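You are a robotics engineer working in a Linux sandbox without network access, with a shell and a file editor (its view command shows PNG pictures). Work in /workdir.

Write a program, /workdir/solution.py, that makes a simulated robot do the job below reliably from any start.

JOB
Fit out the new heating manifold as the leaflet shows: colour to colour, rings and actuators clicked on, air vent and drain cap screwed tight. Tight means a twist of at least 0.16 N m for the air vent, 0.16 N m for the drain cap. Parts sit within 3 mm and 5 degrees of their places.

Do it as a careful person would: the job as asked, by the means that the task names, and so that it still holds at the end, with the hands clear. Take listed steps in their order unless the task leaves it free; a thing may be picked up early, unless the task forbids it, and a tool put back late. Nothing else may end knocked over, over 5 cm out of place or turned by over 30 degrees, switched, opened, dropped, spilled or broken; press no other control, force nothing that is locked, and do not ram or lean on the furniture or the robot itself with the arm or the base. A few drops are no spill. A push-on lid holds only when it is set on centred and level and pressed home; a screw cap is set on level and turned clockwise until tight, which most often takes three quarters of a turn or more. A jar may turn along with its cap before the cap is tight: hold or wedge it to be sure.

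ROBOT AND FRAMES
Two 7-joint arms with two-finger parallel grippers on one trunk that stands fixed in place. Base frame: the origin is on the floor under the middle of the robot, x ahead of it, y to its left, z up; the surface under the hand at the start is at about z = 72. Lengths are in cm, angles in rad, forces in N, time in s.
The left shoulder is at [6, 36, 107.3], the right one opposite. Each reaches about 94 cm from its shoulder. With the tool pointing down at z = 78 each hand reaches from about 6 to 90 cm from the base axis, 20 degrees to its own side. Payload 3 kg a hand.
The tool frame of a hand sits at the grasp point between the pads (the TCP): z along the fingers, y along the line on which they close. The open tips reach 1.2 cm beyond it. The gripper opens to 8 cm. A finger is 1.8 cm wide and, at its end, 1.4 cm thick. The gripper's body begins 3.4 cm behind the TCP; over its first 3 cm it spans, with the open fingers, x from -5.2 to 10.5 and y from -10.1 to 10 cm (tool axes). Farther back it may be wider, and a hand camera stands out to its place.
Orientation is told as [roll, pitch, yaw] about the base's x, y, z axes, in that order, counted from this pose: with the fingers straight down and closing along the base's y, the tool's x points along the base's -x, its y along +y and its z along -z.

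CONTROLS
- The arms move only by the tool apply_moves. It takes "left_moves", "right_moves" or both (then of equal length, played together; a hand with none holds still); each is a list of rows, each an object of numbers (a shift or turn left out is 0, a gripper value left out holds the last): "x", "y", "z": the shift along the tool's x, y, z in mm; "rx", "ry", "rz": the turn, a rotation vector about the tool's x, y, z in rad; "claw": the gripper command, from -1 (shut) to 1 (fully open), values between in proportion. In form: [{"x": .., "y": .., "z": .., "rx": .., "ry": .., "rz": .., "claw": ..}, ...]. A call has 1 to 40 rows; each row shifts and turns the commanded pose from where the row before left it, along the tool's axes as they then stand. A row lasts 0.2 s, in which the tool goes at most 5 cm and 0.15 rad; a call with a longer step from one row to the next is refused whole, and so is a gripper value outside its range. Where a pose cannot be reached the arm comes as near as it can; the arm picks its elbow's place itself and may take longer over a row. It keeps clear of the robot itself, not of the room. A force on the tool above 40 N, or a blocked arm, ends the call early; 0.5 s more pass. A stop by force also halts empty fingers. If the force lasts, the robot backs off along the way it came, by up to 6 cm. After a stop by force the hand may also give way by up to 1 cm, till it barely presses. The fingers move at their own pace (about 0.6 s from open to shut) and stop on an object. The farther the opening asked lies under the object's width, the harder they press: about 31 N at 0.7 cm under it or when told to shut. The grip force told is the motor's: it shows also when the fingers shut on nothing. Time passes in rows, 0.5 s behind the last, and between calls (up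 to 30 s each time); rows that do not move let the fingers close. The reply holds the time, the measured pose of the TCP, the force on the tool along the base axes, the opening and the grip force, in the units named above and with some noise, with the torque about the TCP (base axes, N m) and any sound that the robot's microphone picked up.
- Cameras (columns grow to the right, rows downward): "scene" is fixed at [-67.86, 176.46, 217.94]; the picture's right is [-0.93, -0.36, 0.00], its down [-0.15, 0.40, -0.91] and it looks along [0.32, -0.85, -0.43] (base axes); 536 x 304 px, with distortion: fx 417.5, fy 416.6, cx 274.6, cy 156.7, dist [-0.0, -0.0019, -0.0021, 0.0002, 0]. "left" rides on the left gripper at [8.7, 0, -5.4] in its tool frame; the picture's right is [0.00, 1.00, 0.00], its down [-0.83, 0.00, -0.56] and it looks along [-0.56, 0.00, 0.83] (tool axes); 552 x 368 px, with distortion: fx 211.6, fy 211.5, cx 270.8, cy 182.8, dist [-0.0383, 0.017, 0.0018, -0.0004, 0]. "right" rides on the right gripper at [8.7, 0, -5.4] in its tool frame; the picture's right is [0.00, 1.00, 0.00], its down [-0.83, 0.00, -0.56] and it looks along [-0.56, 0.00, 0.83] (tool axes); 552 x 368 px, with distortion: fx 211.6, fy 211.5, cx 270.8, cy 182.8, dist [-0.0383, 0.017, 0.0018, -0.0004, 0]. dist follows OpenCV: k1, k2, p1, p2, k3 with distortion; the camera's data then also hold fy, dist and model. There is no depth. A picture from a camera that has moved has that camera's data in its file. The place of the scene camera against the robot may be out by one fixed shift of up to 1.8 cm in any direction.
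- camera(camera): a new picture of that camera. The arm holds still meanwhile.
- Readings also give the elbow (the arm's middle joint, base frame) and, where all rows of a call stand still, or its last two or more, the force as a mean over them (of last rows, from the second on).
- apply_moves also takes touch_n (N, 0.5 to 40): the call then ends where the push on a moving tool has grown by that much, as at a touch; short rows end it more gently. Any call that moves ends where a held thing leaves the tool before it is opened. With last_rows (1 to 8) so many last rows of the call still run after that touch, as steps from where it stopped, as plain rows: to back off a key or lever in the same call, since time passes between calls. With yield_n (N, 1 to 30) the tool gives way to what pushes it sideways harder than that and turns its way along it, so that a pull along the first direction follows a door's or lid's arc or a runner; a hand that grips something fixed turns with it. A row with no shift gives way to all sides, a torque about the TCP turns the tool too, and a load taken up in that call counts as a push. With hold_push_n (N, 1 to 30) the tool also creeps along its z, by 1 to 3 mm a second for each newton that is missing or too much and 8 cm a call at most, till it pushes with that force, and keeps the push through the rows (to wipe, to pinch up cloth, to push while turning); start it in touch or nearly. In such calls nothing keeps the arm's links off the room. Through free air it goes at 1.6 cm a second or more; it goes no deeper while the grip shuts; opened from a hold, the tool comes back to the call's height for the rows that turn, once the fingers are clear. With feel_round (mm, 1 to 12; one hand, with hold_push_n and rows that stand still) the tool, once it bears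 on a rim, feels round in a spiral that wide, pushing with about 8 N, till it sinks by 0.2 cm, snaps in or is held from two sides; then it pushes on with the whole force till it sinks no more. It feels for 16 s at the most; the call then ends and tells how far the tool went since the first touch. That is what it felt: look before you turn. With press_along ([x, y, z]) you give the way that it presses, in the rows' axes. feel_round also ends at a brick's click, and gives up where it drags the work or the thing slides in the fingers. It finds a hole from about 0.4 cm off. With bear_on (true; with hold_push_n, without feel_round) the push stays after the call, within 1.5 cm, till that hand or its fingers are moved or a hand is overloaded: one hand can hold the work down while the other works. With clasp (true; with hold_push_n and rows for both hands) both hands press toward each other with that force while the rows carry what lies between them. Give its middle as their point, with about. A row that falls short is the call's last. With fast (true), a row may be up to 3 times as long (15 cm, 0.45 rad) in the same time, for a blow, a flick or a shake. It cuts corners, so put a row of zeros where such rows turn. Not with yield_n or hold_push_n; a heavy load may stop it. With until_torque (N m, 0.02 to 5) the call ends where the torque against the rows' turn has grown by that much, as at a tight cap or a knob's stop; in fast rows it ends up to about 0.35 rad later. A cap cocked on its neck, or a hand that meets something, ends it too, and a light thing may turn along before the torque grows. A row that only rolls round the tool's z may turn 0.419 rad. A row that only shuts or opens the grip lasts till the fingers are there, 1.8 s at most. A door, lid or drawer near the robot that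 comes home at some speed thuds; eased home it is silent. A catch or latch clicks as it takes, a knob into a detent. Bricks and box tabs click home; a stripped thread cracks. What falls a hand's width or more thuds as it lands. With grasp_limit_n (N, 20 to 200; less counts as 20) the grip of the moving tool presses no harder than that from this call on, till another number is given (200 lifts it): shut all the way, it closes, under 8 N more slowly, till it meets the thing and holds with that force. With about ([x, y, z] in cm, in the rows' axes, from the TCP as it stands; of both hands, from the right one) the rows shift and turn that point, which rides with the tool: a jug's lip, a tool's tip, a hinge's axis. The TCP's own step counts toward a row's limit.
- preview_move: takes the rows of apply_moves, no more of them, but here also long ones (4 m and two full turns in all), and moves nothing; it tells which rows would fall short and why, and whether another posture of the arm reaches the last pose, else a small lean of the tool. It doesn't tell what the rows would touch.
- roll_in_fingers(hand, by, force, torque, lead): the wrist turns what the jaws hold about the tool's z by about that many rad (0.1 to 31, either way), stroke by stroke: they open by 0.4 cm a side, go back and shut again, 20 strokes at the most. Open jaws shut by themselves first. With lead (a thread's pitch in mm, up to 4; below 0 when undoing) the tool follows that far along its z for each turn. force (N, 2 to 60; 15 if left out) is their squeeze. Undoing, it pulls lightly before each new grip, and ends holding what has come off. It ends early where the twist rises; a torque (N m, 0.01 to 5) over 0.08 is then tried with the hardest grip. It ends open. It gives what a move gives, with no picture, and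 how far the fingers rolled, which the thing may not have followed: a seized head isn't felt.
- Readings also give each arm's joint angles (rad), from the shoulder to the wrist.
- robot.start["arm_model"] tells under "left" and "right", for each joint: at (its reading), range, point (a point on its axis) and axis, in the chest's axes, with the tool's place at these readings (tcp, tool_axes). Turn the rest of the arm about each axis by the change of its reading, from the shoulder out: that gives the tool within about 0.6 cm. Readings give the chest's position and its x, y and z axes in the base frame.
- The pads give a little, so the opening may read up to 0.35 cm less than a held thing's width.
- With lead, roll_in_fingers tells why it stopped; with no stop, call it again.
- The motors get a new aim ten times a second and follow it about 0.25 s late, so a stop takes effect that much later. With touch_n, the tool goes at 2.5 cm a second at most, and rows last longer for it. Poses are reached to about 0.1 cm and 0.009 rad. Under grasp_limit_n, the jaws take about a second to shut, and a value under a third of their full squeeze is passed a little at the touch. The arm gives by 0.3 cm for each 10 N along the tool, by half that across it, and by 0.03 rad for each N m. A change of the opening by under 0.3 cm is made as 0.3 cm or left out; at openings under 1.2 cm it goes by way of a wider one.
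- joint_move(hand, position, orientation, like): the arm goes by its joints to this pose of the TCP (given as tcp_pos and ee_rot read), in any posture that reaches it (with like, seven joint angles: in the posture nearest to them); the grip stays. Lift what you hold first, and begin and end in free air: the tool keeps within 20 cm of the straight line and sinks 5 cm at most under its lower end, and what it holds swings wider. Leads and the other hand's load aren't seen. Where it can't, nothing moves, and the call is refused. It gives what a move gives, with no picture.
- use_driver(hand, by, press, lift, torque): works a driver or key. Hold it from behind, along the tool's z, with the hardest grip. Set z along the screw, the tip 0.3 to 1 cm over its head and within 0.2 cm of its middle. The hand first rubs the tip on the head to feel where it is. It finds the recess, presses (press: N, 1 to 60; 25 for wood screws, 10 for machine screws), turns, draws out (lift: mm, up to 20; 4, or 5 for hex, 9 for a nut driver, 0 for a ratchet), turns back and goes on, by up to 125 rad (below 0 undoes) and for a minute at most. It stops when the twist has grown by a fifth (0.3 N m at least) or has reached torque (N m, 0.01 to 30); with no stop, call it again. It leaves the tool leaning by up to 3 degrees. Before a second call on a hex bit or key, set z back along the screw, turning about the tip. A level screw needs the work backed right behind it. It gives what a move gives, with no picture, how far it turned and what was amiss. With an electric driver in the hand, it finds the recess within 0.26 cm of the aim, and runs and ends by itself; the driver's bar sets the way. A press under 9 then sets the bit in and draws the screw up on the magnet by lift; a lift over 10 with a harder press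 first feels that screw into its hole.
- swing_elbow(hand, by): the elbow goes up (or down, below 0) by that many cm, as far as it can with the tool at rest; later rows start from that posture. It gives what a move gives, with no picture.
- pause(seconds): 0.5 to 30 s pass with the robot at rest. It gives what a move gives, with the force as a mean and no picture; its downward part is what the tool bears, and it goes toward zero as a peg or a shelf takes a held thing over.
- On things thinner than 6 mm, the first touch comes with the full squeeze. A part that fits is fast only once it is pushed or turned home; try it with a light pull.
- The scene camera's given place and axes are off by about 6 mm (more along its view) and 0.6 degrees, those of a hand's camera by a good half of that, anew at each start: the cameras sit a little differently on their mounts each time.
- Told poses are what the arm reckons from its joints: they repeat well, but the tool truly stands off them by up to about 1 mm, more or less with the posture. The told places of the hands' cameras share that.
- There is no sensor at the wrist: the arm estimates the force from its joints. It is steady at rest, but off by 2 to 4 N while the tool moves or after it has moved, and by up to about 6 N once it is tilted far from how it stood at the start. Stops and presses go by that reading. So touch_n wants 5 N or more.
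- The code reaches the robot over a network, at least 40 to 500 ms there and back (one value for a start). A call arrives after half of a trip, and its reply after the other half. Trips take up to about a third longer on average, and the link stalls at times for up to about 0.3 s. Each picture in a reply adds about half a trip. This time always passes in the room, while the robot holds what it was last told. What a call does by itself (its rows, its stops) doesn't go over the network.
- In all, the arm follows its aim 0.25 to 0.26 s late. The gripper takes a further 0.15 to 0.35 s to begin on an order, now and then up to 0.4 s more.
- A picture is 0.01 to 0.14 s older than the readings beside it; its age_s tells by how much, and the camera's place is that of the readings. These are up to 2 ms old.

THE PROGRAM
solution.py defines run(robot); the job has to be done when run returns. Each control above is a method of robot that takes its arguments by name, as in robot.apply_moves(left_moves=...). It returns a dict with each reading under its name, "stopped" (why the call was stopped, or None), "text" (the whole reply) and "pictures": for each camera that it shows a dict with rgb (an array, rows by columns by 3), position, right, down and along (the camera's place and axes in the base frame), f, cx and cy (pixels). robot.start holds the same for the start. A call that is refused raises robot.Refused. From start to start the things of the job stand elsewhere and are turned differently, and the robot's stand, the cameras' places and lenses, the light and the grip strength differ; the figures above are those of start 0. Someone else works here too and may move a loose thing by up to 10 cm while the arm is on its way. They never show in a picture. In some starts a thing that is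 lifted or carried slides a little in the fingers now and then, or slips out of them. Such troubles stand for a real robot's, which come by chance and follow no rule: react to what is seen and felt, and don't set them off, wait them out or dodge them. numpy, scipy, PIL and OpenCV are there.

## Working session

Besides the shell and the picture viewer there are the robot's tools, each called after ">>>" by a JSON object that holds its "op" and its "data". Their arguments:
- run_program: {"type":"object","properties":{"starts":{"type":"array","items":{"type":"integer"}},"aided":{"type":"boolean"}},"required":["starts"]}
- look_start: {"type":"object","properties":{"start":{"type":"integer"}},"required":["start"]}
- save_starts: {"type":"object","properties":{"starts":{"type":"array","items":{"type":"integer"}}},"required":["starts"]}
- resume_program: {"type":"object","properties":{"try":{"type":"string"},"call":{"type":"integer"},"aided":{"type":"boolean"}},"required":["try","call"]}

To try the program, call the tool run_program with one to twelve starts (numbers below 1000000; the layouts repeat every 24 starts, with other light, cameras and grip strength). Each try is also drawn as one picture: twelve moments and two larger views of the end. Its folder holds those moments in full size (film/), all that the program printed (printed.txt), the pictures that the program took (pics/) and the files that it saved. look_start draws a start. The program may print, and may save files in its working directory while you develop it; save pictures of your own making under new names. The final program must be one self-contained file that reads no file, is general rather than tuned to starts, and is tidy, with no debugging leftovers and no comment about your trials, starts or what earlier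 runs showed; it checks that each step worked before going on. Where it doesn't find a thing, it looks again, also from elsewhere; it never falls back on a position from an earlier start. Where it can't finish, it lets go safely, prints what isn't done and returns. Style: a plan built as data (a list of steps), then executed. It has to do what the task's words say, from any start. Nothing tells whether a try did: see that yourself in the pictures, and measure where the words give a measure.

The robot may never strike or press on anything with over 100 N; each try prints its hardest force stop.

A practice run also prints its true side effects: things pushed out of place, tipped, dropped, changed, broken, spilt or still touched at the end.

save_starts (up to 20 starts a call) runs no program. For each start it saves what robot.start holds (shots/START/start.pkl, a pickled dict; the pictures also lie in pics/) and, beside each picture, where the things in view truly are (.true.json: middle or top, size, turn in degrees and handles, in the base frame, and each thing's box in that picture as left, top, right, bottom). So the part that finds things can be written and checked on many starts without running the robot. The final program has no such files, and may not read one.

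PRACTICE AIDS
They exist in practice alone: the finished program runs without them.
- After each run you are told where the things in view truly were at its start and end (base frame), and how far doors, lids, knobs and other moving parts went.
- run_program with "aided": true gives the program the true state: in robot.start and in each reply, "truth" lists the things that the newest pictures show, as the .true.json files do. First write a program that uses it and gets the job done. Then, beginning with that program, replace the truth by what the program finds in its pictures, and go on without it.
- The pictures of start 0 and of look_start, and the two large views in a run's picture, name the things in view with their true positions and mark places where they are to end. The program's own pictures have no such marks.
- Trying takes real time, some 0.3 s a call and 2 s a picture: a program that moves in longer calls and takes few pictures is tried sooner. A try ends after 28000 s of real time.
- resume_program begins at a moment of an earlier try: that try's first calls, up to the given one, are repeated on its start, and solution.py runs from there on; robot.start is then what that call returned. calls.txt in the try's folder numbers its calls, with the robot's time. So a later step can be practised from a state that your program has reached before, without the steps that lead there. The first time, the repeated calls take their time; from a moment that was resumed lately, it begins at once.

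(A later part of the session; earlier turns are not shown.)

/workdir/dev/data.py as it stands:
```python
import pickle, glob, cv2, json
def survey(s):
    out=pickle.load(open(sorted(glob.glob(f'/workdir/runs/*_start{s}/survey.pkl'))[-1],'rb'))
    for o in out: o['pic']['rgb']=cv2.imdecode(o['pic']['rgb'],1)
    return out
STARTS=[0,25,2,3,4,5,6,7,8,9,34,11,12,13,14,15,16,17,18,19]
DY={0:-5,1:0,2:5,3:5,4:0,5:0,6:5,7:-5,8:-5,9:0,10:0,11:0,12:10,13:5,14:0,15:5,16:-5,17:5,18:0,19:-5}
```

```bash
cd /workdir && cat src/a_solids.py src/b_models.py
```

```text
import math
from dataclasses import dataclass, field
from functools import lru_cache

import cv2
import numpy as np
from scipy import ndimage
from scipy.spatial.transform import Rotation

# ---------------------------------------------------------------- solids

WOOD, TABLE, BRASS, PALE, BLACK, RED, YELLOW, GREEN, BLUE, ANY = range(10)
SOLID = np.dtype([("at", float, 3), ("axes", float, (3, 3)), ("half", float, 3),
                  ("round", bool), ("colour", int)])
UP = np.array([0.0, 0.0, 1.0])


def first(items):
    return items[0]


def unit(v):
    return v / np.linalg.norm(v, axis=-1, keepdims=True)


def turn(vector):
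    return Rotation.from_rotvec(vector).as_matrix()


def turn_vector(matrix):
    return Rotation.from_matrix(matrix).as_rotvec()


def pose(at=(0, 0, 0), axes=np.eye(3)):
    matrix = np.eye(4)
    matrix[:3, :3], matrix[:3, 3] = axes, at
    return matrix


def box(x, y, z, colour):
    """A box between the (low, high) bounds on each axis."""
    low, high = np.transpose([x, y, z])
    return np.array([((low + high) / 2, np.eye(3), abs(high - low) / 2, False, colour)], SOLID)


def stack(*drums, at=(0, 0, 0)):
    """Upright cylinders (radius, bottom, top, colour) on one axis."""
    return np.array([(np.add(at, (0, 0, (low + high) / 2)), np.eye(3),
                      (radius, radius, (high - low) / 2), True, colour)
                     for radius, low, high, colour in drums], SOLID)


def join(groups):
    return np.concatenate([np.zeros(0, SOLID), *groups])


def placed(solids, where):
    moved = solids.copy()
    moved["at"] = solids["at"] @ where[:3, :3].T + where[:3, 3]
    moved["axes"] = where[:3, :3] @ solids["axes"]
    return moved


def cast(solids, eye, rays):
    """Distance to the first solid along each unit ray, and its index (-1 for none)."""
    distance, index = np.full(len(rays), np.inf), np.full(len(rays), -1)
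    if not len(solids) or not len(rays):
        return distance, index
    offset = solids["at"] - eye
    clear = (offset ** 2).sum(1) - (solids["half"] ** 2).sum(1)
    ray, k = np.nonzero(rays @ offset.T > np.where(clear > 0, np.sqrt(abs(clear)), -np.inf))
    axes, half, is_round = solids["axes"][k], solids["half"][k], solids["round"][k]
    o = -np.einsum("ni,nij->nj", offset, solids["axes"])[k]
    d = np.einsum("ni,nij->nj", rays[ray], axes) + 1e-12
    enter, leave = -o / d - half / abs(d), -o / d + half / abs(d)
    a, b = d[:, 0] ** 2 + d[:, 1] ** 2, o[:, 0] * d[:, 0] + o[:, 1] * d[:, 1]
    square = b * b - a * (o[:, 0] ** 2 + o[:, 1] ** 2 - half[:, 0] ** 2)
    root = np.sign(square) * np.sqrt(abs(square))
    near = np.maximum(enter[:, 2], np.where(is_round, (-b - root) / a, np.maximum(enter[:, 0], enter[:, 1])))
    far = np.minimum(leave[:, 2], np.where(is_round, (-b + root) / a, np.minimum(leave[:, 0], leave[:, 1])))
    hits = np.flatnonzero((near < far) & (near > 0))
    hits = hits[np.argsort(-near[hits])]
    distance[ray[hits]], index[ray[hits]] = near[hits], k[hits]
    return distance, index


def gap(solids, points):
    """Signed distance from each point to the nearest solid."""
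    nearest = np.full(points.shape[:-1], np.inf)
    for solid in solids:
        local = abs((points - solid["at"]) @ solid["axes"])
        if solid["round"]:
            local[..., 0], local[..., 1] = np.hypot(local[..., 0], local[..., 1]), -np.inf
        out = local - solid["half"]
        outside = np.sqrt((np.maximum(out, 0) ** 2).sum(-1))
        nearest = np.minimum(nearest, outside + np.minimum(out.max(-1), 0))
    return nearest


def skin(solids, spacing):
    """Points all over the solids' surfaces."""
    points = []
    for solid in solids:
        grid = np.meshgrid(*[np.linspace(-1, 1, int(2 * half / spacing) + 2) for half in solid["half"]])
        grid = np.stack(grid, -1).reshape(-1, 3)
        grid = grid[abs(grid).max(1) == 1]
        if solid["round"]:
            grid[:, :2] /= np.maximum(1, np.hypot(grid[:, :1], grid[:, 1:2]))
        points.append(grid * solid["half"] @ solid["axes"].T + solid["at"])
    return np.concatenate(points)


def edges(solids, eye, spacing):
    """Points on the solids' rims, corners and silhouettes, with tangent and solid index."""
    points, tangents, owners = [], [], []
    for k, solid in enumerate(solids):
        half, lines, local = solid["half"], [], []
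        if solid["round"]:
            angle = np.linspace(0, 2 * np.pi, max(8, int(6.3 * half[0] / spacing)), endpoint=False)
            cos, sin, zero = np.cos(angle), np.sin(angle), 0 * angle
            for end in (-1, 1):
                local.append((np.c_[cos, sin, zero + end], np.c_[-sin, cos, zero]))
            x, y, _ = (eye - solid["at"]) @ solid["axes"]
            if math.hypot(x, y) > half[0]:
                sides = math.atan2(y, x) + np.array([-1, 1]) * math.acos(half[0] / math.hypot(x, y))
                lines = [((math.cos(side), math.sin(side), 0), 2) for side in sides]
        else:
            lines = [(np.roll((0, i, j), axis), axis) for axis in range(3) for i in (-1, 1) for j in (-1, 1)]
        for middle, axis in lines:
            count = int(min(2 * half[axis] / spacing, 60))
            along = np.tile(np.eye(3)[axis], (count, 1))
            local.append((middle + along * ((2 * np.arange(count)[:, None] + 1) / max(count, 1) - 1), along))
        for at, along in local:
            points.append(at * half @ solid["axes"].T + solid["at"])
            tangents.append(along @ solid["axes"].T)
            owners.append(np.full(len(at), k))
    return np.concatenate(points), np.concatenate(tangents), np.concatenate(owners)


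# ---------------------------------------------------------------- the kit and the hand

BOARD_TOP, BOARD_THICKNESS = 72.9, 0.9
CIRCUITS = {"red": (7.5, RED), "yellow": (2.5, YELLOW), "green": (-2.5, GREEN), "blue": (-7.5, BLUE)}
SUPPLY, RETURN, WELL, STUD = 4.0, -4.0, 13.5, -13.5


def manifold_solids():
    """The bare manifold; its frame lies on the board under its middle, x from return to supply."""
    groups = [box((-2.3, 2.3), (-9.6, 9.6), (3.3, 3.6), PALE)]
    for x, colour in ((RETURN, BLUE), (SUPPLY, RED)):
        groups += [box((x - 1.68, x + 1.68), (-15.55, 15.5), (1.0, 4.4), PALE),
                   box((-7.75, 7.75), np.sign(x) * np.array([9.75, 11.75]), (0, 0.85), PALE),
                   stack((1.33, 4.4, 5.0, colour), (0.94, 5.0, 6.0, BRASS), at=(x, WELL, 0)),
                   stack((1.29, 4.4, 4.95, BRASS), (0.52, 4.95, 5.9, BRASS), at=(x, STUD, 0)),
                   placed(stack((1.45, 15.5, 16.2, BRASS), (1.3, 16.2, 17.2, colour)),
                          pose((x, 0, 2.7), turn((-np.pi / 2, 0, 0))))]
        groups += [placed(stack((1.05, 5.68, 6.2, BRASS), (0.8, 6.2, 7.1, BRASS)),
                          pose((0, y, 2.7), turn((0, np.sign(x) * np.pi / 2, 0))))
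                   for y, _ in CIRCUITS.values()]
    for y, colour in CIRCUITS.values():
        groups += [box((-1.08, 1.08), (y - 2.0, y + 2.0), (3.6, 3.62), colour),
                   stack((1.49, 4.4, 6.0, BRASS), at=(SUPPLY, y, 0)),
                   stack((1.8, 4.4, 4.95, colour), (1.8, 4.95, 5.05, BRASS), (1.45, 5.05, 6.0, BRASS),
                         at=(RETURN, y, 0))]
    return join(groups)


MANIFOLD = manifold_solids()
BOARD = box((-18.3, 10.4), (-39.1, 40.1), (-BOARD_THICKNESS, 0), WOOD)
TABLE_TOP = box((-23.5, 50), (-59, 60), (-4, -BOARD_THICKNESS), TABLE)
LEAFLET = join([placed(box((0, 0.4), (-20.5, 21.5), (0, 32.7), PALE), pose((11.5, 0, -0.9), turn((0, 0.62, 0)))),
                box((11.7, 30.7), (-20.5, 21.5), (-0.9, -0.7), PALE)])
HOLDERS = join([stack((1.25, 0, 0.6, WOOD), at=(x, y, 0)) for x in (-14.2, -7.4, -0.6, 6.2) for y in (-22.5, 23.5)]
               + [stack((0.8, 0, 1.2, WOOD), at=(x, 37.1, 0)) for x in (-7.4, -0.6)])
KIT = join([MANIFOLD, BOARD, TABLE_TOP, LEAFLET, HOLDERS])


@dataclass(eq=False)
class Kind:
    """A sort of part. Heights count from its foot; seat and mouth from the board."""
    name: str
    shape: np.ndarray
    marks: dict          # colour -> height of the patch by which the part is spotted
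    side_rests: tuple    # tilts in which it can lie
    grips: tuple         # heights at which it may be gripped
    width: float         # width between the fingers
    fastening: str       # push, click or screw
    mouth: float         # height of its foot under which it is surely past its seat's rims
    seat: float          # height of its foot when it is home

    @property
    def height(self):
        return (self.shape["at"][:, 2] + self.shape["half"][:, 2]).max()

    @property
    def radius(self):
        return self.shape["half"][:, 0].max()

    @property
    def girth(self):
        """The largest radius near the heights at which it is gripped."""
        near = abs(self.shape["at"][:, 2] - self.grips[0]) < self.shape["half"][:, 2] + 0.5
        return self.shape["half"][near, 0].max()


def actuator(name):
    colour = CIRCUITS[name][1]
    shape = stack((1.88, 0, 2.7, PALE), (1.88, 2.7, 4.7, colour), (1.65, 4.7, 5.0, colour), (0.75, 5.0, 5.2, PALE))
    return Kind(name + " actuator", shape, {colour: 3.9}, (90,), (4.1, 3.2), 3.7, "click", 5.8, 5.1)


def thermometer(name, colour):
    shape = stack((0.4, 0, 1.6, PALE), (1.8, 1.6, 2.78, colour), (1.5, 2.78, 2.8, PALE))
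    return Kind(name + " thermometer", shape, {colour: 2.2, PALE: 2.7}, (49, 90), (2.25,), 3.5, "push", 5.72, 4.4)


CAP = Kind("drain cap", stack((1.37, 0, 1.8, BLACK)),
           {BLACK: 0.9}, (90,), (1.1,), 2.68, "screw", 5.72, 5.05)
VENT = Kind("air vent", stack((1.0, 0, 1.4, BRASS), (1.48, 1.4, 4.3, BRASS), (0.42, 4.3, 5.1, BLACK)),
            {BRASS: 2.6}, (90,), (3.4, 2.7), 3.0, "screw", 5.72, 5.05)
METER = Kind("flow meter", stack((0.7, 0, 0.5, BRASS), (0.72, 0.5, 0.75, BLACK), (0.7, 0.75, 1.6, BRASS),
                                 (1.03, 1.6, 2.4, BLACK), (0.62, 2.4, 4.4, PALE), (0.62, 4.4, 4.65, RED),
                                 (0.62, 4.65, 5.7, PALE)),
             {PALE: 4.0, BLACK: 2.0}, (78, 97), (4.6, 3.8), 1.2, "push", 5.72, 4.4)
RING = Kind("locking ring", stack((1.45, 0, 1.6, RED)),
            {RED: 0.8}, (90,), (1.0,), 2.8, "click", 7.6, 6.0)
INSERT = Kind("valve insert", stack((0.8, 0, 0.55, BRASS), (0.82, 0.55, 0.8, BLACK), (0.8, 0.8, 1.6, BRASS),
                                    (1.1, 1.6, 2.7, BRASS), (0.18, 2.7, 3.1, PALE)),
              {BRASS: 1.9}, (80,), (2.2, 2.5), 1.95, "push", 5.72, 4.4)
ACTUATORS = {name: actuator(name) for name in CIRCUITS}
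RED_DIAL, BLUE_DIAL = thermometer("red", RED), thermometer("blue", BLUE)


@dataclass(eq=False)
class Part:
    kind: Kind
    pose: np.ndarray     # foot and axes in the base frame
    fitted: bool = False
    at_rest: bool = False    # in one of its kind's resting poses on level ground

    @property
    def solids(self):
        return placed(self.kind.shape, self.pose)

    @property
    def middle(self):
        return self.pose[:3, 3] + self.pose[:3, 2] * self.kind.height / 2

    @property
    def tilt(self):
        return math.acos(np.clip(self.pose[2, 2], -1, 1))


def hand_solids(opening):
    """Gripper, camera and wrist in the tool frame."""
    groups = [box((-2.0, 2.0), (-10.2, 10.2), (-7.5, -3.4), ANY), box((-3.2, 3.2), (-10.2, 10.2), (-11, -7.5), ANY),
              box((-5.2, -2.0), (-1.8, 1.8), (-8.5, -4.6), ANY), box((3.2, 9.0), (-1.4, 1.4), (-9.5, -7.5), ANY),
              placed(box((-1.4, 1.4), (-1.4, 1.4), (-2.9, -0.1), ANY), pose((8.7, 0, -5.4), turn((0, -0.59, 0)))),
              stack((4.8, -25, -11, ANY))]
    for side in (-1, 1):
        finger = join([box((-0.9, 0.9), (0, side * 1.4), (-0.8, 1.2), ANY),
                       box((-1.0, 1.0), (side * 0.8, side * 2.6), (-3.4, -2.2), ANY),
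                       placed(box((-0.9, 0.9), (0, side * 1.05), (-2.5, 0), ANY),
                              pose((0, side * 0.5, -0.6), turn((side * 0.53, 0, 0))))])
        groups.append(placed(finger, pose((0, side * opening / 2, 0))))
    return join(groups)
```

```bash
cd /workdir && cat src/c_vision.py src/d_world.py; cat dev/lib.py
```

```text
# ---------------------------------------------------------------- seeing

# Mean and spread of (warmth, tint, brightness) of each material, counted from the board's wood.
PALETTE = np.array([
    [(0.00, 0.00, -0.10), (0.045, 0.030, 0.30)],
    [(-0.22, -0.24, -0.40), (0.035, 0.030, 0.25)],
    [(0.47, -0.05, -0.20), (0.200, 0.055, 0.42)],
    [(-0.27, -0.07, 0.00), (0.070, 0.045, 0.33)],
    [(-0.20, -0.03, -1.15), (0.130, 0.065, 0.25)],
    [(-0.14, 0.78, -0.10), (0.160, 0.250, 0.38)],
    [(0.90, -0.38, 0.10), (0.280, 0.110, 0.30)],
    [(0.15, -0.80, -0.35), (0.170, 0.250, 0.38)],
    [(-0.80, -0.20, -0.30), (0.160, 0.130, 0.36)]], np.float32)


def tones(rgb):
    """Warmth, tint and brightness of each pixel; a camera's colour cast only shifts them."""
    log = np.log(rgb + 10)
    warmth = log[..., 1] - log[..., 2]
    return np.stack([warmth, log[..., 0] - log[..., 1] - 0.35 * warmth, log.max(-1)], -1)


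def densities(tone):
    """How well each material explains each tone; the last column stands for anything else."""
    mean, spread = PALETTE[:, 0], PALETTE[:, 1]
    misfit = 1 + (tone ** 2 @ (spread ** -2).T - 2 * tone @ (mean / spread ** 2).T + ((mean / spread) ** 2).sum(1)) / 5
    return np.concatenate([1 / (np.square(misfit * misfit) * spread.prod(1)), np.ones_like(tone[..., :1])], -1)


def wood_tone(pictures):
    """The tone of the board's wood in one camera: the shift that suits the palette best."""
    tone = np.concatenate([tones(picture["rgb"][4::9, 4::9].astype(np.float32)).reshape(-1, 3)
                           for picture in pictures])
    best, step = np.median(tone, 0), np.array([0.08, 0.06, 0.2])
    moves = np.stack(np.meshgrid(*[np.arange(-2, 3)] * 2, np.arange(-1, 2)), -1).reshape(-1, 3)
    for _ in range(4):
        best = max(best + moves * step, key=lambda shift: np.log(densities(tone - shift).sum(-1)).sum())
        step /= 2
    return best.astype(np.float32)


@dataclass
class Camera:
    mount: np.ndarray                                      # told pose in the tool frame
    fix: np.ndarray = field(default_factory=pose)          # true pose in the told one
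    wood: np.ndarray = None


def camera_pose(picture):
    return pose(picture["position"], np.transpose([picture["right"], picture["down"], picture["along"]]))


class View:
    """One picture of a hand camera, with the odds of each material at each pixel."""

    def __init__(self, picture, camera, opening):
        self.camera, self.told = camera, camera_pose(picture)
        self.tool = self.told @ np.linalg.inv(camera.mount)
        self.hand = placed(hand_solids(opening), self.tool)
        self.focal, self.centre = np.array([picture["f"], picture["fy"]]), np.array([picture["cx"], picture["cy"]])
        self.distortion = picture["dist"]
        self.rgb = cv2.GaussianBlur(picture["rgb"].astype(np.float32), (0, 0), 0.6)
        tone = tones(self.rgb) - camera.wood
        density = densities(tone)
        odds = density / density.sum(-1, keepdims=True)
        odds[..., BLACK] += odds[..., PALE] * np.clip(-3 * (tone[..., 2] + 0.2), 0, 0.8)    # black with a sheen
        odds[..., ANY] = 0
        self.odds = odds.astype(np.float16)

    @property
    def pose(self):
        return self.told @ self.camera.fix

    @property
    def eye(self):
        return self.pose[:3, 3]

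    def project(self, points):
        """Pixel of each point, and whether it lies in the picture."""
        local = (points - self.eye) @ self.pose[:3, :3]
        x, y = np.moveaxis(local[..., :2] / np.maximum(local[..., 2:], 0.01), -1, 0)
        k1, k2, p1, p2 = self.distortion[:4]
        r2 = x * x + y * y
        radial = 1 + k1 * r2 + k2 * r2 * r2
        pixel = np.stack([x * radial + 2 * p1 * x * y + p2 * (r2 + 2 * x * x),
                          y * radial + 2 * p2 * x * y + p1 * (r2 + 2 * y * y)], -1) * self.focal + self.centre
        size = np.array(self.rgb.shape[1::-1])
        return pixel, (local[..., 2] > 1) & (r2 < 3) & ((pixel > 2) & (pixel < size - 3)).all(-1)

    def shows(self, point, scene):
        ahead = point - self.eye
        return self.project(point)[1] and (cast(join([scene, self.hand]), self.eye, unit(ahead)[None])[0][0]
                                           > np.linalg.norm(ahead) - 0.3)

    def odds_at(self, pixel, colour=slice(None)):
        column, row = np.moveaxis(np.clip(np.rint(pixel), 0, np.array(self.rgb.shape[1::-1]) - 1).astype(int), -1, 0)
        return self.odds[row, column, colour].astype(np.float32)

    def evidence(self, part, scene):
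        """Area (cm2) that the part explains better than the scene alone does, and its area in view.

        Its colours spilling past its outline count against it."""
        ahead = part.middle - self.eye
        across = unit(np.cross(ahead, self.pose[:3, 0]))
        steps = np.linspace(-1, 1, 26) * (math.hypot(part.kind.radius, part.kind.height / 2) + 0.5)
        grid = (ahead + steps[:, None, None] * across + steps[:, None] * unit(np.cross(ahead, across))).reshape(-1, 3)
        rays, solids, scene = unit(grid), part.solids, join([scene, self.hand])
        distance, index = cast(solids, self.eye, rays)
        pixel, inside = self.project(self.eye + grid)
        keep = inside & cv2.dilate((index >= 0).reshape(26, 26).astype(np.uint8), np.ones((5, 5))).ravel().astype(bool)
        behind, other = cast(scene, self.eye, rays[keep])
        odds, index, row = self.odds_at(pixel[keep]), index[keep], np.arange(keep.sum())
        before = odds[row, scene["colour"][other]]
        known = (other >= 0) & (scene["colour"][other] != ANY)
        seen = (other >= 0) & (index >= 0) & (distance[keep] < behind + 0.2)
        gain = odds[row, solids["colour"][index]] - before
        spill = np.maximum(odds[:, list(part.kind.marks)].max(1) - before, 0)[known & (index < 0)]
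        return np.array([gain[seen].sum() - 0.5 * spill.sum(), seen.sum()]) * (steps[1] - steps[0]) ** 2

    def edge_offsets(self, solids, scene, reach):
        """Where the solids' visible colour edges lie in the picture, within reach pixels of the model's.

        Returns rows of (point, pixels per cm of its motion, offset in pixels, weight, outward sign)."""
        eye, everything = self.eye, join([solids, scene, self.hand])
        nearest = np.linalg.norm(solids["at"] - eye, axis=1).min()
        points, tangents, owners = edges(solids, eye, 2.5 * nearest / self.focal[0])
        rays = unit(points - eye)
        sides = unit(np.cross(rays, tangents))
        plus, minus = (cast(everything, eye, unit(rays + sign * sides / self.focal[0]))[1] for sign in (1, -1))
        colour = np.append(everything["colour"], ANY)
        pixel, inside = self.project(points)
        keep = (inside & ((plus == owners) | (minus == owners)) & (colour[plus] != colour[minus])
                & (np.maximum(plus, minus) < len(solids) + len(scene)))
        if not keep.any():
            return np.zeros((0, 9))
        points, sides, pixel, plus, minus, owners = (a[keep] for a in (points, sides, pixel, plus, minus, owners))
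        normal = unit(self.project(points + 0.01 * tangents[keep])[0] - pixel)[:, ::-1] * (1, -1)
        scale = ((self.project(points + 0.01 * sides)[0] - pixel) * normal).sum(1) / 0.01
        steps = np.arange(-reach - 2.5, reach + 2.6, 0.5)
        line = (pixel[:, None] + steps[:, None] * (normal * np.sign(scale)[:, None])[:, None]).astype(np.float32)
        lean = self.odds_at(line, colour[plus][:, None]) - self.odds_at(line, colour[minus][:, None])
        contrast = np.clip((lean[:, 8:] + lean[:, 6:-2] - lean[:, 2:-6] - lean[:, :-8]) / 2, 0, 1)
        shade = cv2.remap(self.rgb, line[..., 0], line[..., 1], cv2.INTER_CUBIC)
        slope = np.linalg.norm(shade[:, 5:-3] - shade[:, 3:-5], axis=2)
        steps, row = steps[4:-4], np.arange(len(points))
        best = np.argmax((contrast * slope * np.exp(-0.5 * (steps / reach) ** 2))[:, 1:-1], 1) + 1
        before, peak, after = (slope[row, best + i] for i in (-1, 0, 1))
        offset = steps[best] + np.clip(0.25 * (after - before) / np.maximum(2 * peak - before - after, 1e-3), -0.5, 0.5)
        return np.c_[points, sides * abs(scale)[:, None], offset, contrast[row, best], np.where(minus == owners, 1, -1)]


def motion_rows(found, pivot):
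    """Change of each edge offset with a shift and a turn about the pivot."""
    return np.c_[found[:, 3:6], np.cross(found[:, :3] - pivot, found[:, 3:6])]


def robust_step(rows, found, spread, drift, reach):
    """The step that best explains the edge offsets, held to a prior that lies drift behind."""
    rows, offset = np.c_[rows, found[:, 8]], found[:, 6]
    prior, drift = np.append(spread, 0.4) ** -2.0, np.append(drift, 0)
    step = np.zeros(rows.shape[1])
    for width in (reach, reach / 2, reach / 4):
        weight = 0.5 * found[:, 7] / (1 + ((offset - rows @ step) / width) ** 2) / max(1, width) ** 2
        step = np.linalg.solve(rows.T * weight @ rows + np.diag(prior), rows.T @ (weight * offset) - prior * drift)
    return step[:-1]


def nudged(where, step, pivot):
    return pose(pivot + step[:3], turn(step[3:])) @ pose(-pivot) @ where


def align(shape, where, views, scene, spread, reaches=(5, 3, 2, 2), axes=np.eye(3)):
    """Move a shape onto its edges in the views; spread tells how freely it shifts and turns about the axes."""
    middle, drift, basis = shape["at"].mean(0), np.zeros(6), np.kron(np.eye(2), axes)
    for reach in reaches:
        pivot = where[:3, :3] @ middle + where[:3, 3]
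        found = np.concatenate([view.edge_offsets(placed(shape, where), scene, reach) for view in views])
        step = robust_step(motion_rows(found, pivot) @ basis, found, spread, drift, reach)
        where, drift = nudged(where, basis @ step, pivot), drift + step
    return where


def spot_manifold(views):
    """The manifold's rough pose from its row of four coloured labels, or None."""
    x, y = np.arange(50, 105, 0.4), np.arange(-45, 45, 0.4)
    grid = np.stack(np.meshgrid(x, y, BOARD_TOP + 3.6, indexing="ij"), -1)[:, :, 0]
    odds = sum(view.odds_at(pixel) * inside[..., None] for view in views for pixel, inside in [view.project(grid)])
    odds = ndimage.uniform_filter(odds / len(views), (4, 8, 1))
    best = (0, None)
    for yaw in np.arange(-1.5, 1.5, 0.03):
        score = np.prod([ndimage.shift(odds[..., colour], np.array([math.sin(yaw), -math.cos(yaw)]) * along / 0.4,
                                       order=1) for along, colour in CIRCUITS.values()], 0)
        i, j = np.unravel_index(np.argmax(score), score.shape)
        if score[i, j] > max(best[0], 1e-4):
            best = score[i, j], pose((x[i], y[j], BOARD_TOP), turn(UP * yaw))
    return best[1]


def calibrate(manifold, views):
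    """Refine the manifold's pose together with the true mounting of the views' camera."""
    camera, drift = views[0].camera, np.zeros(12)
    spread = np.array([1, 1, 0.01, 2e-4, 2e-4, 0.1] + [0.4] * 3 + [0.006] * 3)
    for reach in (7, 6, 4, 3, 2, 2):
        solids, rest = placed(MANIFOLD, manifold), placed(KIT[len(MANIFOLD):], manifold)
        found = [view.edge_offsets(solids, rest, reach) for view in views]
        rows = [np.c_[motion_rows(f, manifold[:3, 3]), -motion_rows(f, view.eye) @ np.kron(np.eye(2), view.pose[:3, :3])]
                for f, view in zip(found, views)]
        step = robust_step(np.concatenate(rows), np.concatenate(found), spread, drift, reach)
        manifold, drift = nudged(manifold, step[:6], manifold[:3, 3]), drift + step
        camera.fix = camera.fix @ pose(step[6:9], turn(step[9:]))
    return manifold


def nearest(views, point, scene):
    """The closest views that show the point."""
    return sorted((view for view in views if view.shows(point, scene)),
                  key=lambda view: np.linalg.norm(view.eye - point))[:5]


class World:
    """What is known of the table: the manifold's pose and the parts that have been found."""

    def __init__(self, manifold):
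        self.manifold, self.parts = manifold, []

    def scene(self, without=()):
        return join([placed(KIT, self.manifold)] + [part.solids for part in self.parts if part not in without])

    def point(self, x, y, z=0):
        return self.manifold[:3, :3] @ (x, y, z) + self.manifold[:3, 3]

    def ground(self, points):
        """Height of the board, or of the table beside it, under the points."""
        local = (points - self.manifold[:3, 3]) @ self.manifold[:3, :3] - BOARD["at"][0]
        return self.manifold[2, 3] - BOARD_THICKNESS * (abs(local[..., :2]) > BOARD["half"][0, :2]).any(-1)

    def on_manifold(self, point):
        return gap(placed(MANIFOLD, self.manifold), point) < 2.5

    def resting(self, kind, point, height, tilt, heading):
        """The pose in which a part rests on the ground, with its axis at that height over the point."""
        axes = turn(UP * heading) @ turn((0, tilt, 0))
        shape = kind.shape
        lowest = (shape["at"][:, 2] * math.cos(tilt) - shape["half"][:, 2] * abs(math.cos(tilt))
                  - shape["half"][:, 0] * math.sin(tilt)).min()
        foot = point - axes[:, 2] * height
        foot[2] = self.ground(foot + axes[:, 2] * kind.height / 2) - lowest
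        return pose(foot, axes)

    def settle(self, part):
        """Take a part that was measured close to one of its resting poses as being in it."""
        axis, part.at_rest = part.pose[:3, 2], False
        for tilt in np.radians((0, 180) + part.kind.side_rests):
            rest = self.resting(part.kind, part.middle, part.kind.height / 2, tilt, math.atan2(axis[1], axis[0]))
            if abs(part.tilt - tilt) < 0.12 and abs(Part(part.kind, rest).middle[2] - part.middle[2]) < 0.3:
                part.pose, part.at_rest = rest, True

    def support(self, part, views, scene):
        """Mean area by which the views speak for the part, and its share of the area seen."""
        gain, area = np.transpose([view.evidence(part, scene) for view in views])
        if area.max() < 1.5:
            return 0, 0
        return (gain * area).sum() / area.sum(), gain.sum() / area.sum()

    def patches(self, views, colours):
        """Places above the table where the views agree on a colour that nothing known explains."""
        scene = self.scene()
        grid = np.stack(np.meshgrid(np.arange(-23.5, 24, 0.5), np.arange(-58, 59, 0.5), 0, indexing="ij"), -1)
        grid = grid @ self.manifold[:3, :3].T + self.manifold[:3, 3]
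        grid[..., 2] = self.ground(grid)
        grid = grid + np.arange(0.5, 9, 0.8)[:, None] * UP
        votes, seen = np.zeros(grid.shape[:3] + (ANY + 1,), np.float32), np.full(grid.shape[:3], 0.5)
        for view in views:
            pixel, inside = view.project(grid)
            distance = np.linalg.norm(grid - view.eye, axis=-1)
            inside &= distance < 42
            cell = np.rint(pixel[inside] / 2).astype(int) @ (1, 1000)
            _, sample, back = np.unique(cell, return_index=True, return_inverse=True)
            known = join([scene, view.hand])
            depth, index = (a[back] for a in cast(known, view.eye, unit(grid[inside][sample] - view.eye)))
            odds = view.odds_at(pixel[inside])
            odds[np.arange(len(odds)), known["colour"][index]] = 0
            clear = (distance[inside] < depth) & (index >= 0)
            votes[inside] += odds * clear[:, None]
            seen[inside] += clear
        for colour in colours:
            share = ndimage.gaussian_filter(votes[..., colour] / seen, (1.2, 1.2, 0.6), mode="constant")
            peaks = np.argwhere((share == ndimage.maximum_filter(share, (5, 5, 7))) & (share > 0.22))
            for peak in sorted(map(tuple, peaks), key=lambda peak: -share[peak])[:25]:
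                yield colour, grid[peak]

    def climb(self, part, views, scene):
        """Shift and swivel a part in coarse steps for as long as the views like it better."""
        steps = np.diag([0.7, 0.7, 0, 0, 0, 0.35])[[0, 1, 5] if 0.1 < part.tilt < 3 else [0, 1]]
        best = self.support(part, views, scene)[0], part
        for _ in range(5):
            trials = [Part(part.kind, nudged(part.pose, step, part.middle)) for step in (*steps, *-steps)]
            best = max([best] + [(self.support(trial, views, scene)[0], trial) for trial in trials], key=first)
            if best[1] is part:
                break
            part = best[1]
        return part

    def fit(self, part, views, scene):
        """The part as it suits the views best near its pose; one that lies is also tried end for end."""
        part, fits = self.climb(part, views[:3], scene), []
        trials = [part.pose]
        if 1.2 < part.tilt < 1.9:
            trials.append(nudged(part.pose, np.pi * np.eye(6)[5], part.middle))
        for where in trials:
            for reaches, spread in (((7, 5), (0.6, 0.6, 0.1, 0.03, 0.03, 0.3)), ((3, 2), (0.3, 0.3, 0.2, 0.1, 0.1, 0.1))):
                where = align(part.kind.shape, where, views, scene, spread, reaches)
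            fits.append((self.support(Part(part.kind, where), views, scene)[0], Part(part.kind, where)))
        return max(fits, key=first)

    def guess(self, kind, colour, point, views, scene):
        """The best pose in which a part of that kind could make the colour patch at the point."""
        mark, guesses = kind.marks[colour], []
        for tilt in (0, 180) + kind.side_rests:
            poses = [self.resting(kind, point, mark, math.radians(tilt), heading)
                     for heading in np.arange(0, 2 * np.pi, np.pi / 6 if tilt % 180 else 7)]
            if self.on_manifold(point):
                poses += [pose(point - where[:3, 2] * mark, where[:3, :3]) for where in poses]
            part = max((Part(kind, where) for where in poses), key=lambda part: self.support(part, views[:3], scene)[0])
            if self.support(part, views, scene)[1] > 0:
                gain, part = self.fit(part, views, scene)
                if gap(scene, part.middle) < math.hypot(kind.radius, kind.height / 2) + 0.3:
                    guesses.append((gain * (1.05 if tilt == 0 else 1), part))
        return max(guesses, key=first, default=(0, None))[1]

    def search(self, wanted, views):
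        """Find parts of the wanted kinds in the views and add them; the best supported go first."""
        wanted, scene, guesses, added = list(wanted), self.scene(), {}, []
        for colour, point in self.patches(views, sorted({colour for kind in wanted for colour in kind.marks})):
            near = nearest(views, point, scene)
            for kind in dict.fromkeys(wanted):
                if colour in kind.marks and len(near) > 1:
                    guesses[self.guess(kind, colour, point, near, scene)] = near
        guesses.pop(None, None)
        while True:
            scene = self.scene()
            scores = {part: self.support(part, near, scene) for part, near in guesses.items()
                      if part.kind in wanted and gap(scene, part.middle) > 0.3}
            good = [part for part, (_, share) in scores.items() if share > 0.35]
            if not good:
                break
            added.append(max(good, key=lambda part: np.prod(scores[part]) * (0.4 if self.on_manifold(part.middle) else 1)))
            added[-1].score = scores[added[-1]]  # DEV
            self.parts.append(added[-1])
            wanted.remove(added[-1].kind)
        for part in added:
            part.pose = align(part.kind.shape, part.pose, guesses[part], self.scene([part]), (0.3,) * 6, (3, 2, 2))
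            part.raw = part.pose  # DEV
            self.settle(part)


    def review(self, views):
        """Measure the loose parts anew and forget those that the views no longer bear out."""
        for part in [part for part in self.parts if not part.fitted]:
            scene = self.scene([part])
            near = nearest(views, part.middle, scene)
            if near:
                part.pose = align(part.kind.shape, part.pose, near, scene, (0.3,) * 6, (5, 3, 2))
                self.settle(part)
            if not near or self.support(part, near, scene)[1] < 0.4:
                self.parts.remove(part)

    def track(self, part, view, spread):
        """Measure a part from close by, and tell how well the view bears it out."""
        scene = self.scene([part])
        part.pose = align(part.kind.shape, part.pose, [view], scene, spread, (8, 5, 3, 2, 2))
        return self.support(part, [view], scene)[1]

    def has_changed(self, view):
        """Whether a loose part that the view should show plainly has gone."""
        for part in self.parts:
            if not part.fitted and np.linalg.norm(part.middle - view.eye) < 28:
                gain, area = view.evidence(part, self.scene([part]))
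                if area > 3 and gain < -0.1 * area:
                    print("   gone", part.kind.name, part.middle.round(1), gain.round(1), area.round(1))  # DEV
                    return True
        return False

    def move_manifold(self, where):
        for part in self.parts:
            if part.fitted:
                part.pose = where @ np.linalg.inv(self.manifold) @ part.pose
        self.manifold = where

    def track_manifold(self, views):
        rest = self.scene()[len(MANIFOLD):]
        self.move_manifold(align(MANIFOLD, self.manifold, views, rest, (0.3, 0.3, 0.005, 1e-4, 1e-4, 0.01), (6, 3, 2)))
import sys,glob,types,pickle,time
sys.path.insert(0,'/workdir/dev')
src=''.join(open(f).read() for f in sorted(glob.glob('/workdir/src/[a-z]_*.py')))
open('/workdir/tmp/sol.py','w').write(src)
sys.path.insert(0,'/workdir/tmp')
from sol import *
import data
MOUNT=pose((8.7,0,-5.4),np.stack([[0,1,0],[-0.829,0,-0.559],[-0.559,0,0.829]],1))
COL=np.array([(200,150,90),(90,130,110),(255,140,0),(230,230,230),(20,20,20),(255,0,0),(255,255,0),(0,200,0),(0,0,255),(255,0,255)])
def classim(v):
    o=v.odds.astype('f4'); o[...,ANY]=1-o.sum(-1); return cv2.rotate(np.clip(o@COL,0,255).astype('u1'),cv2.ROTATE_180)
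def save(ims,cols,name='a'):
    ims=list(ims)
    while len(ims)%cols: ims.append(ims[0]*0)
    cv2.imwrite(f'/workdir/tmp/{name}.png',np.vstack([np.hstack(ims[i:i+cols]) for i in range(0,len(ims),cols)])[:,:,::-1])
def draw(v,S,sc=2,scene=None,col=(0,255,255),im=None):
    if im is None: im=cv2.resize(v.rgb.clip(0,255).astype('u1'),None,fx=sc,fy=sc,interpolation=cv2.INTER_CUBIC)
    if not len(S): return im
    eye=v.eye; P,T,o=edges(S,eye,.1); ray=unit(P-eye); side=unit(np.cross(ray,T))/211*.7; A=join([S,v.hand]+([scene] if scene is not None else []))
    a=cast(A,eye,unit(ray+side))[1]; b=cast(A,eye,unit(ray-side))[1]
    uv,ins=v.project(P); ok=((a==o)|(b==o))&(a!=b)&ins
    q=((uv[ok]+.5)*sc).astype(int); im[q[:,1],q[:,0]]=col
    return im
def rot(im): return cv2.rotate(im,cv2.ROTATE_180)
def views_of(s):
    S=data.survey(s); V={}
    for h in ('right','left'):
        P=[o['pic'] for o in S if o['hand']==h]; cam=Camera(MOUNT); cam.wood=wood_tone(P[:3]); V[h]=[View(p,cam,8) for p in P]
    return S,V
```

```bash
cd /workdir && ls runs | tail -20; ls runs/015_start4 runs/015_start4/film; grep -v '^$' runs/015_start4/printed.txt | grep -v stroke | cut -c1-200
```

```text
011_start34
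011_start4
011_start7
011_start9
012_start25
013_start12
013_start14
013_start18
013_start19
013_start2
013_start5
013_start6
013_start8
014_start2
015_start12
015_start16
015_start25
015_start4
015_start7
015_start9
runs/015_start4:
calls.txt
film
film.png
pics
printed.txt
record.pkl
solution.py

runs/015_start4/film:
00_0s.png
01_44s.png
02_128s.png
03_186s.png
04_269s.png
05_415s.png
06_581s.png
07_891s.png
08_1045s.png
09_1222s.png
10_1507s.png
11_1736s.png
   survey [78.86 -0.51 72.9 ] missing []
   >> drain cap right [ 84.06 -29.01  73.8 ] seat 0.27 lean 7.5 7.5
   pick 0.84 shift [-0.07  0.02  0.  ] tilt [0. 0. 0.]
   grip 2.71 of 2.68 off [-0.03 -0.01  0.01] F [1.9 1.3 0. ]
   hold 0.92 shift [0.02 0.03 0.02] tilt [0.   0.01]
   manifold [-0.01  0.    0.  ]
   touch 5.57 [0.03 0.  ] F [ 0.9 -0.2  0.8] 
   seated 0.74 proud 0.03
   >> air vent right [ 75.5  -24.51  74.38] [65.43  7.54 74.38] 9.56 lean 22.5 7.5
   pick 0.94 shift [ 0.03 -0.3   0.  ] tilt [0. 0. 0.]
   grip 5.17 of 5.1 off [0.12 0.02 0.16] F [ 1.9 -0.6  9.7]
   hold 0.92 shift [-0.03  0.04 -0.1 ] tilt [ 0.01 -0.02]
   down [-0.08 -0.02  0.09]  F [1.3 0.3 4. ]
   >> air vent left [63.29  6.02 74.38] [63.37  6.04 72.9 ] 5.2 lean 45.0 45.0
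   pick 0.9 shift [0.04 0.23 0.  ] tilt [-0.02  0.03  0.  ]
   grip 3.01 of 3.0 off [-0.04 -0.05  0.02] F [-0.4 -3.  -0.7]
   hold 0.36 shift [-0.1   0.06  0.  ] tilt [0.01 0.  ]
   down [-0.02 -0.08  0.08]  F [-1.2 -1.4  3.3]
   >> air vent right [63.35  5.97 75.45] seat 0.95 lean 15.0 15.0
   pick 0.89 shift [0.18 0.14 0.  ] tilt [0. 0. 0.]
   grip 3.01 of 3.0 off [ 0.01  0.01 -0.02] F [ 1.9 -0.2 -0.6]
   hold 0.55 shift [-0.1  -0.18  0.11] tilt [0.01 0.03]
   manifold [-0.03 -0.01  0.  ]
   touch 5.63 [-0.03  0.02] F [ 1.7 -0.8  1.3] 
   seated 0.74 proud 0.06
   >> flow meter left [68.35 -8.72 75.75] seat 0.39 lean 15.0 15.0
   pick 0.68 shift [-0.05  0.02  0.  ] tilt [0. 0. 0.]
   grip 1.22 of 1.2 off [-0.05 -0.01  0.  ] F [-0.1 -1.3  0.3]
   hold 0.22 shift [ 0.1  -0.09  0.01] tilt [-0.04  0.04]
   manifold [ 0.08 -0.14  0.01]
   touch 4.51 [ 0.03 -0.03] F [-1.6  0.5  3.7] 
   press 4.46 load [-1.5  0.6 18.3] sent [-0.19  0.05 -1.25]  
   seated 0.31 proud -0.07
   >> flow meter right [ 71.93 -28.01  75.75] seat 1.26 lean 22.5 22.5
   pick 0.65 shift [-0.05 -0.07  0.  ] tilt [0. 0. 0.]
   grip 1.22 of 1.2 off [ 0.05 -0.06  0.  ] F [ 1.2  0.7 -0.3]
flow meter: the arm did not get where it was sent: 
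   hold 0.42 shift [ 0.03  0.12 -0.04] tilt [-0.01 -0.05]
flow meter: the part slipped out of the fingers
   survey [78.85 -0.7  72.91] missing ['flow meter']
   survey [78.85 -0.7  72.91] missing ['flow meter']
   >> flow meter right [ 71.26 -31.94  75.76] seat 1.26 lean 22.5 22.5
   pick 0.49 shift [-0.08 -0.03  0.  ] tilt [0. 0. 0.]
   grip 1.22 of 1.2 off [0.01 0.02 0.03] F [ 1.5  0.7 -0.3]
flow meter: the arm did not get where it was sent: 
   hold 0.51 shift [ 0.05  0.1  -0.08] tilt [-0.04 -0.05]
   down [-0.04  0.01 -0.03]  F [1.2 1.4 0.5]
   survey [78.85 -0.7  72.91] missing ['flow meter']
   survey [78.85 -0.7  72.91] missing ['flow meter']
   >> flow meter left [64.74 -6.35 75.76] seat 0.86 lean 22.5 22.5
   pick 0.51 shift [-0.26  0.5   0.  ] tilt [0. 0. 0.]
   >> flow meter left [64.48 -5.85 75.76] seat 0.87 lean 22.56 22.5
   pick 0.52 shift [0.01 0.04 0.  ] tilt [0. 0. 0.]
   grip 1.2 of 1.2 off [0.   0.04 0.03] F [1.  0.4 0.2]
   hold 0.23 shift [ 0.1  -0.12 -0.18] tilt [-0.06  0.09]
   manifold [-0.15  0.27 -0.02]
   touch 4.58 [ 0.01 -0.03] F [-1.7 -1.4 -0.6] 
   press 4.39 load [-1.8  0.4 20. ] sent [-0.29  0.08 -1.5 ]  
   seated 0.27 proud -0.28
   >> flow meter right [ 85.08 -23.06  75.76] seat 0.75 lean 15.0 15.0
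   pick 0.36 shift [-0.15 -0.1   0.  ] tilt [0. 0. 0.]
   grip 1.22 of 1.2 off [ 0.05 -0.05 -0.04] F [ 0.7 -0.2 -0.6]
flow meter: the arm did not get where it was sent: 
flow meter: the arm did not get where it was sent: 
   survey [78.74 -0.39 72.88] missing ['flow meter']
   survey [78.74 -0.39 72.88] missing ['flow meter']
   >> flow meter right [69.71  5.66 75.34] seat 0.78 lean 15.82 15.0
   pick 0.39 shift [0.14 0.11 0.17] tilt [ 0.   -0.01  0.  ]
   grip 1.27 of 1.2 off [-0.1  -0.09  0.  ] F [0.6 0.3 1.1]
flow meter: the arm did not get where it was sent: 
flow meter: the arm did not get where it was sent: 
   survey [78.74 -0.39 72.88] missing ['flow meter']
   survey [78.74 -0.39 72.88] missing ['flow meter']
   >> flow meter left [67.39  4.42 73.85] [65.92 11.08 73.91] 5.23 lean 0.56 7.5
   pick 0.58 shift [-0.12  0.05  0.  ] tilt [0.   0.01 0.  ]
   grip 1.2 of 1.2 off [ 0.02 -0.04  0.  ] F [-1.4 -1.8  0.1]
   hold 0.47 shift [ 0.08 -0.06 -0.28] tilt [0. 0.]
   down [ 0.03  0.05 -0.12]  F [-1.5 -0.1  0.5]
   >> flow meter left [63.31 12.22 73.79] [67.3   4.88 73.91] 5.04 lean 0.28 0.26
   pick 0.61 shift [-0.35 -0.3  -0.11] tilt [ 0.02  0.03 -0.05]
   >> flow meter left [62.96 11.92 73.67] [67.3   4.88 73.91] 5.24 lean 2.65 0.26
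   pick 0.59 shift [ 0.02  0.   -0.02] tilt [0.   0.   0.01]
   grip 1.2 of 1.2 off [ 0.01  0.03 -0.02] F [-0.8 -0.2 -1.3]
   hold 0.4 shift [ 0.03 -0.02  0.04] tilt [ 0.   -0.01]
   down [-0.03 -0.04 -0.08]  F [-1.2 -2.  -0.2]
   >> flow meter left [64.73  6.12 73.83] [67.3   4.88 73.91] 5.04 lean 0.29 0.26
   pick 0.61 shift [-0.22 -0.1  -0.12] tilt [ 0.01  0.01 -0.05]
   grip 1.17 of 1.2 off [ 0.08 -0.03 -0.02] F [-0.9  0.2 -0.1]
   hold 0.43 shift [0.05 0.   0.  ] tilt [ 0.   -0.01]
   down [-0.03 -0.03 -0.09]  F [-1.   0.2 -0.6]
   >> flow meter left [64.73  6.13 73.82] [67.3   4.88 73.91] 5.04 lean 0.28 0.26
   pick 0.61 shift [-0.2   0.08 -0.16] tilt [ 0.01  0.01 -0.05]
   grip 1.2 of 1.2 off [ 0.   -0.04  0.03] F [-0.7 -0.3 -3.2]
   hold 0.39 shift [ 0.03 -0.01 -0.05] tilt [-0.01 -0.02]
   down [-0.01  0.01 -0.04]  F [-0.6  0.3  0.3]
   >> flow meter left [64.75  6.18 73.86] [67.3   4.88 73.91] 5.04 lean 0.38 0.26
   pick 0.63 shift [ 0.01  0.53 -0.14] tilt [-0.02 -0.04 -0.04]
   >> flow meter left [64.76  6.7  73.72] [67.3   4.88 73.91] 5.24 lean 2.39 0.26
   pick 0.67 shift [ 0.01  0.02 -0.03] tilt [0. 0. 0.]
   grip 1.17 of 1.2 off [-0.01 -0.02 -0.04] F [-1.  -0.6 -0.6]
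   hold 0.37 shift [ 0.02 -0.06  0.06] tilt [-0.01 -0.02]
   down [-0.05  0.03 -0.04]  F [-0.8  0.3 -1.8]
   >> flow meter left [64.71  6.18 73.87] [67.3   4.88 73.91] 5.04 lean 0.37 0.26
   pick 0.59 shift [-0.24 -0.19 -0.11] tilt [ 0.03  0.05 -0.04]
   grip 1.2 of 1.2 off [-0.01  0.02 -0.03] F [-1.3 -0.6 -0.9]
   hold 0.4 shift [ 0.03 -0.03 -0.05] tilt [ 0.   -0.01]
   down [ 0.09  0.08 -0.07]  F [-2.4 -0.3 -0.9]
   >> flow meter left [64.85  6.25 73.84] [67.3   4.88 73.91] 5.04 lean 0.26 0.26
   pick 0.67 shift [-0.05  0.22 -0.12] tilt [-0.01 -0.02 -0.04]
   grip 1.2 of 1.2 off [-0.02 -0.01 -0.04] F [-0.9 -0.1 -0.1]
   hold 0.41 shift [ 0.05 -0.01  0.01] tilt [-0.01 -0.02]
   down [-0.03  0.02 -0.01]  F [-0.2 -1.2 -0.5]
   >> flow meter left [64.74  6.2  73.85] [65.92 11.08 73.91] 5.21 lean 0.56 7.5
   pick 0.67 shift [0.07 0.36 0.  ] tilt [-0.01 -0.02  0.  ]
   grip 1.17 of 1.2 off [ 0.08 -0.08 -0.02] F [-0.4  1.4 -3. ]
   hold 0.5 shift [ 0.05 -0.04 -0.26] tilt [0. 0.]
   down [ 0.    0.01 -0.06]  F [ 0.5 -0.3 -0.4]
Not done: flow meter, flow meter, locking ring, locking ring, locking ring, locking ring, valve insert, valve insert, valve insert, valve insert, red actuator, yellow actuator, green actuator, blue ac
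```

```bash
cd /workdir && head -5 runs/015_start4/calls.txt | cut -c1-250; grep -n -i "short\|stop\|left the\|block" runs/015_start4/calls.txt | head -40 | cut -c1-260
```

```text
1 2.2 s apply_moves
2 5.0 s apply_moves
3 5.5 s camera
4 8.7 s apply_moves
5 9.1 s camera
```

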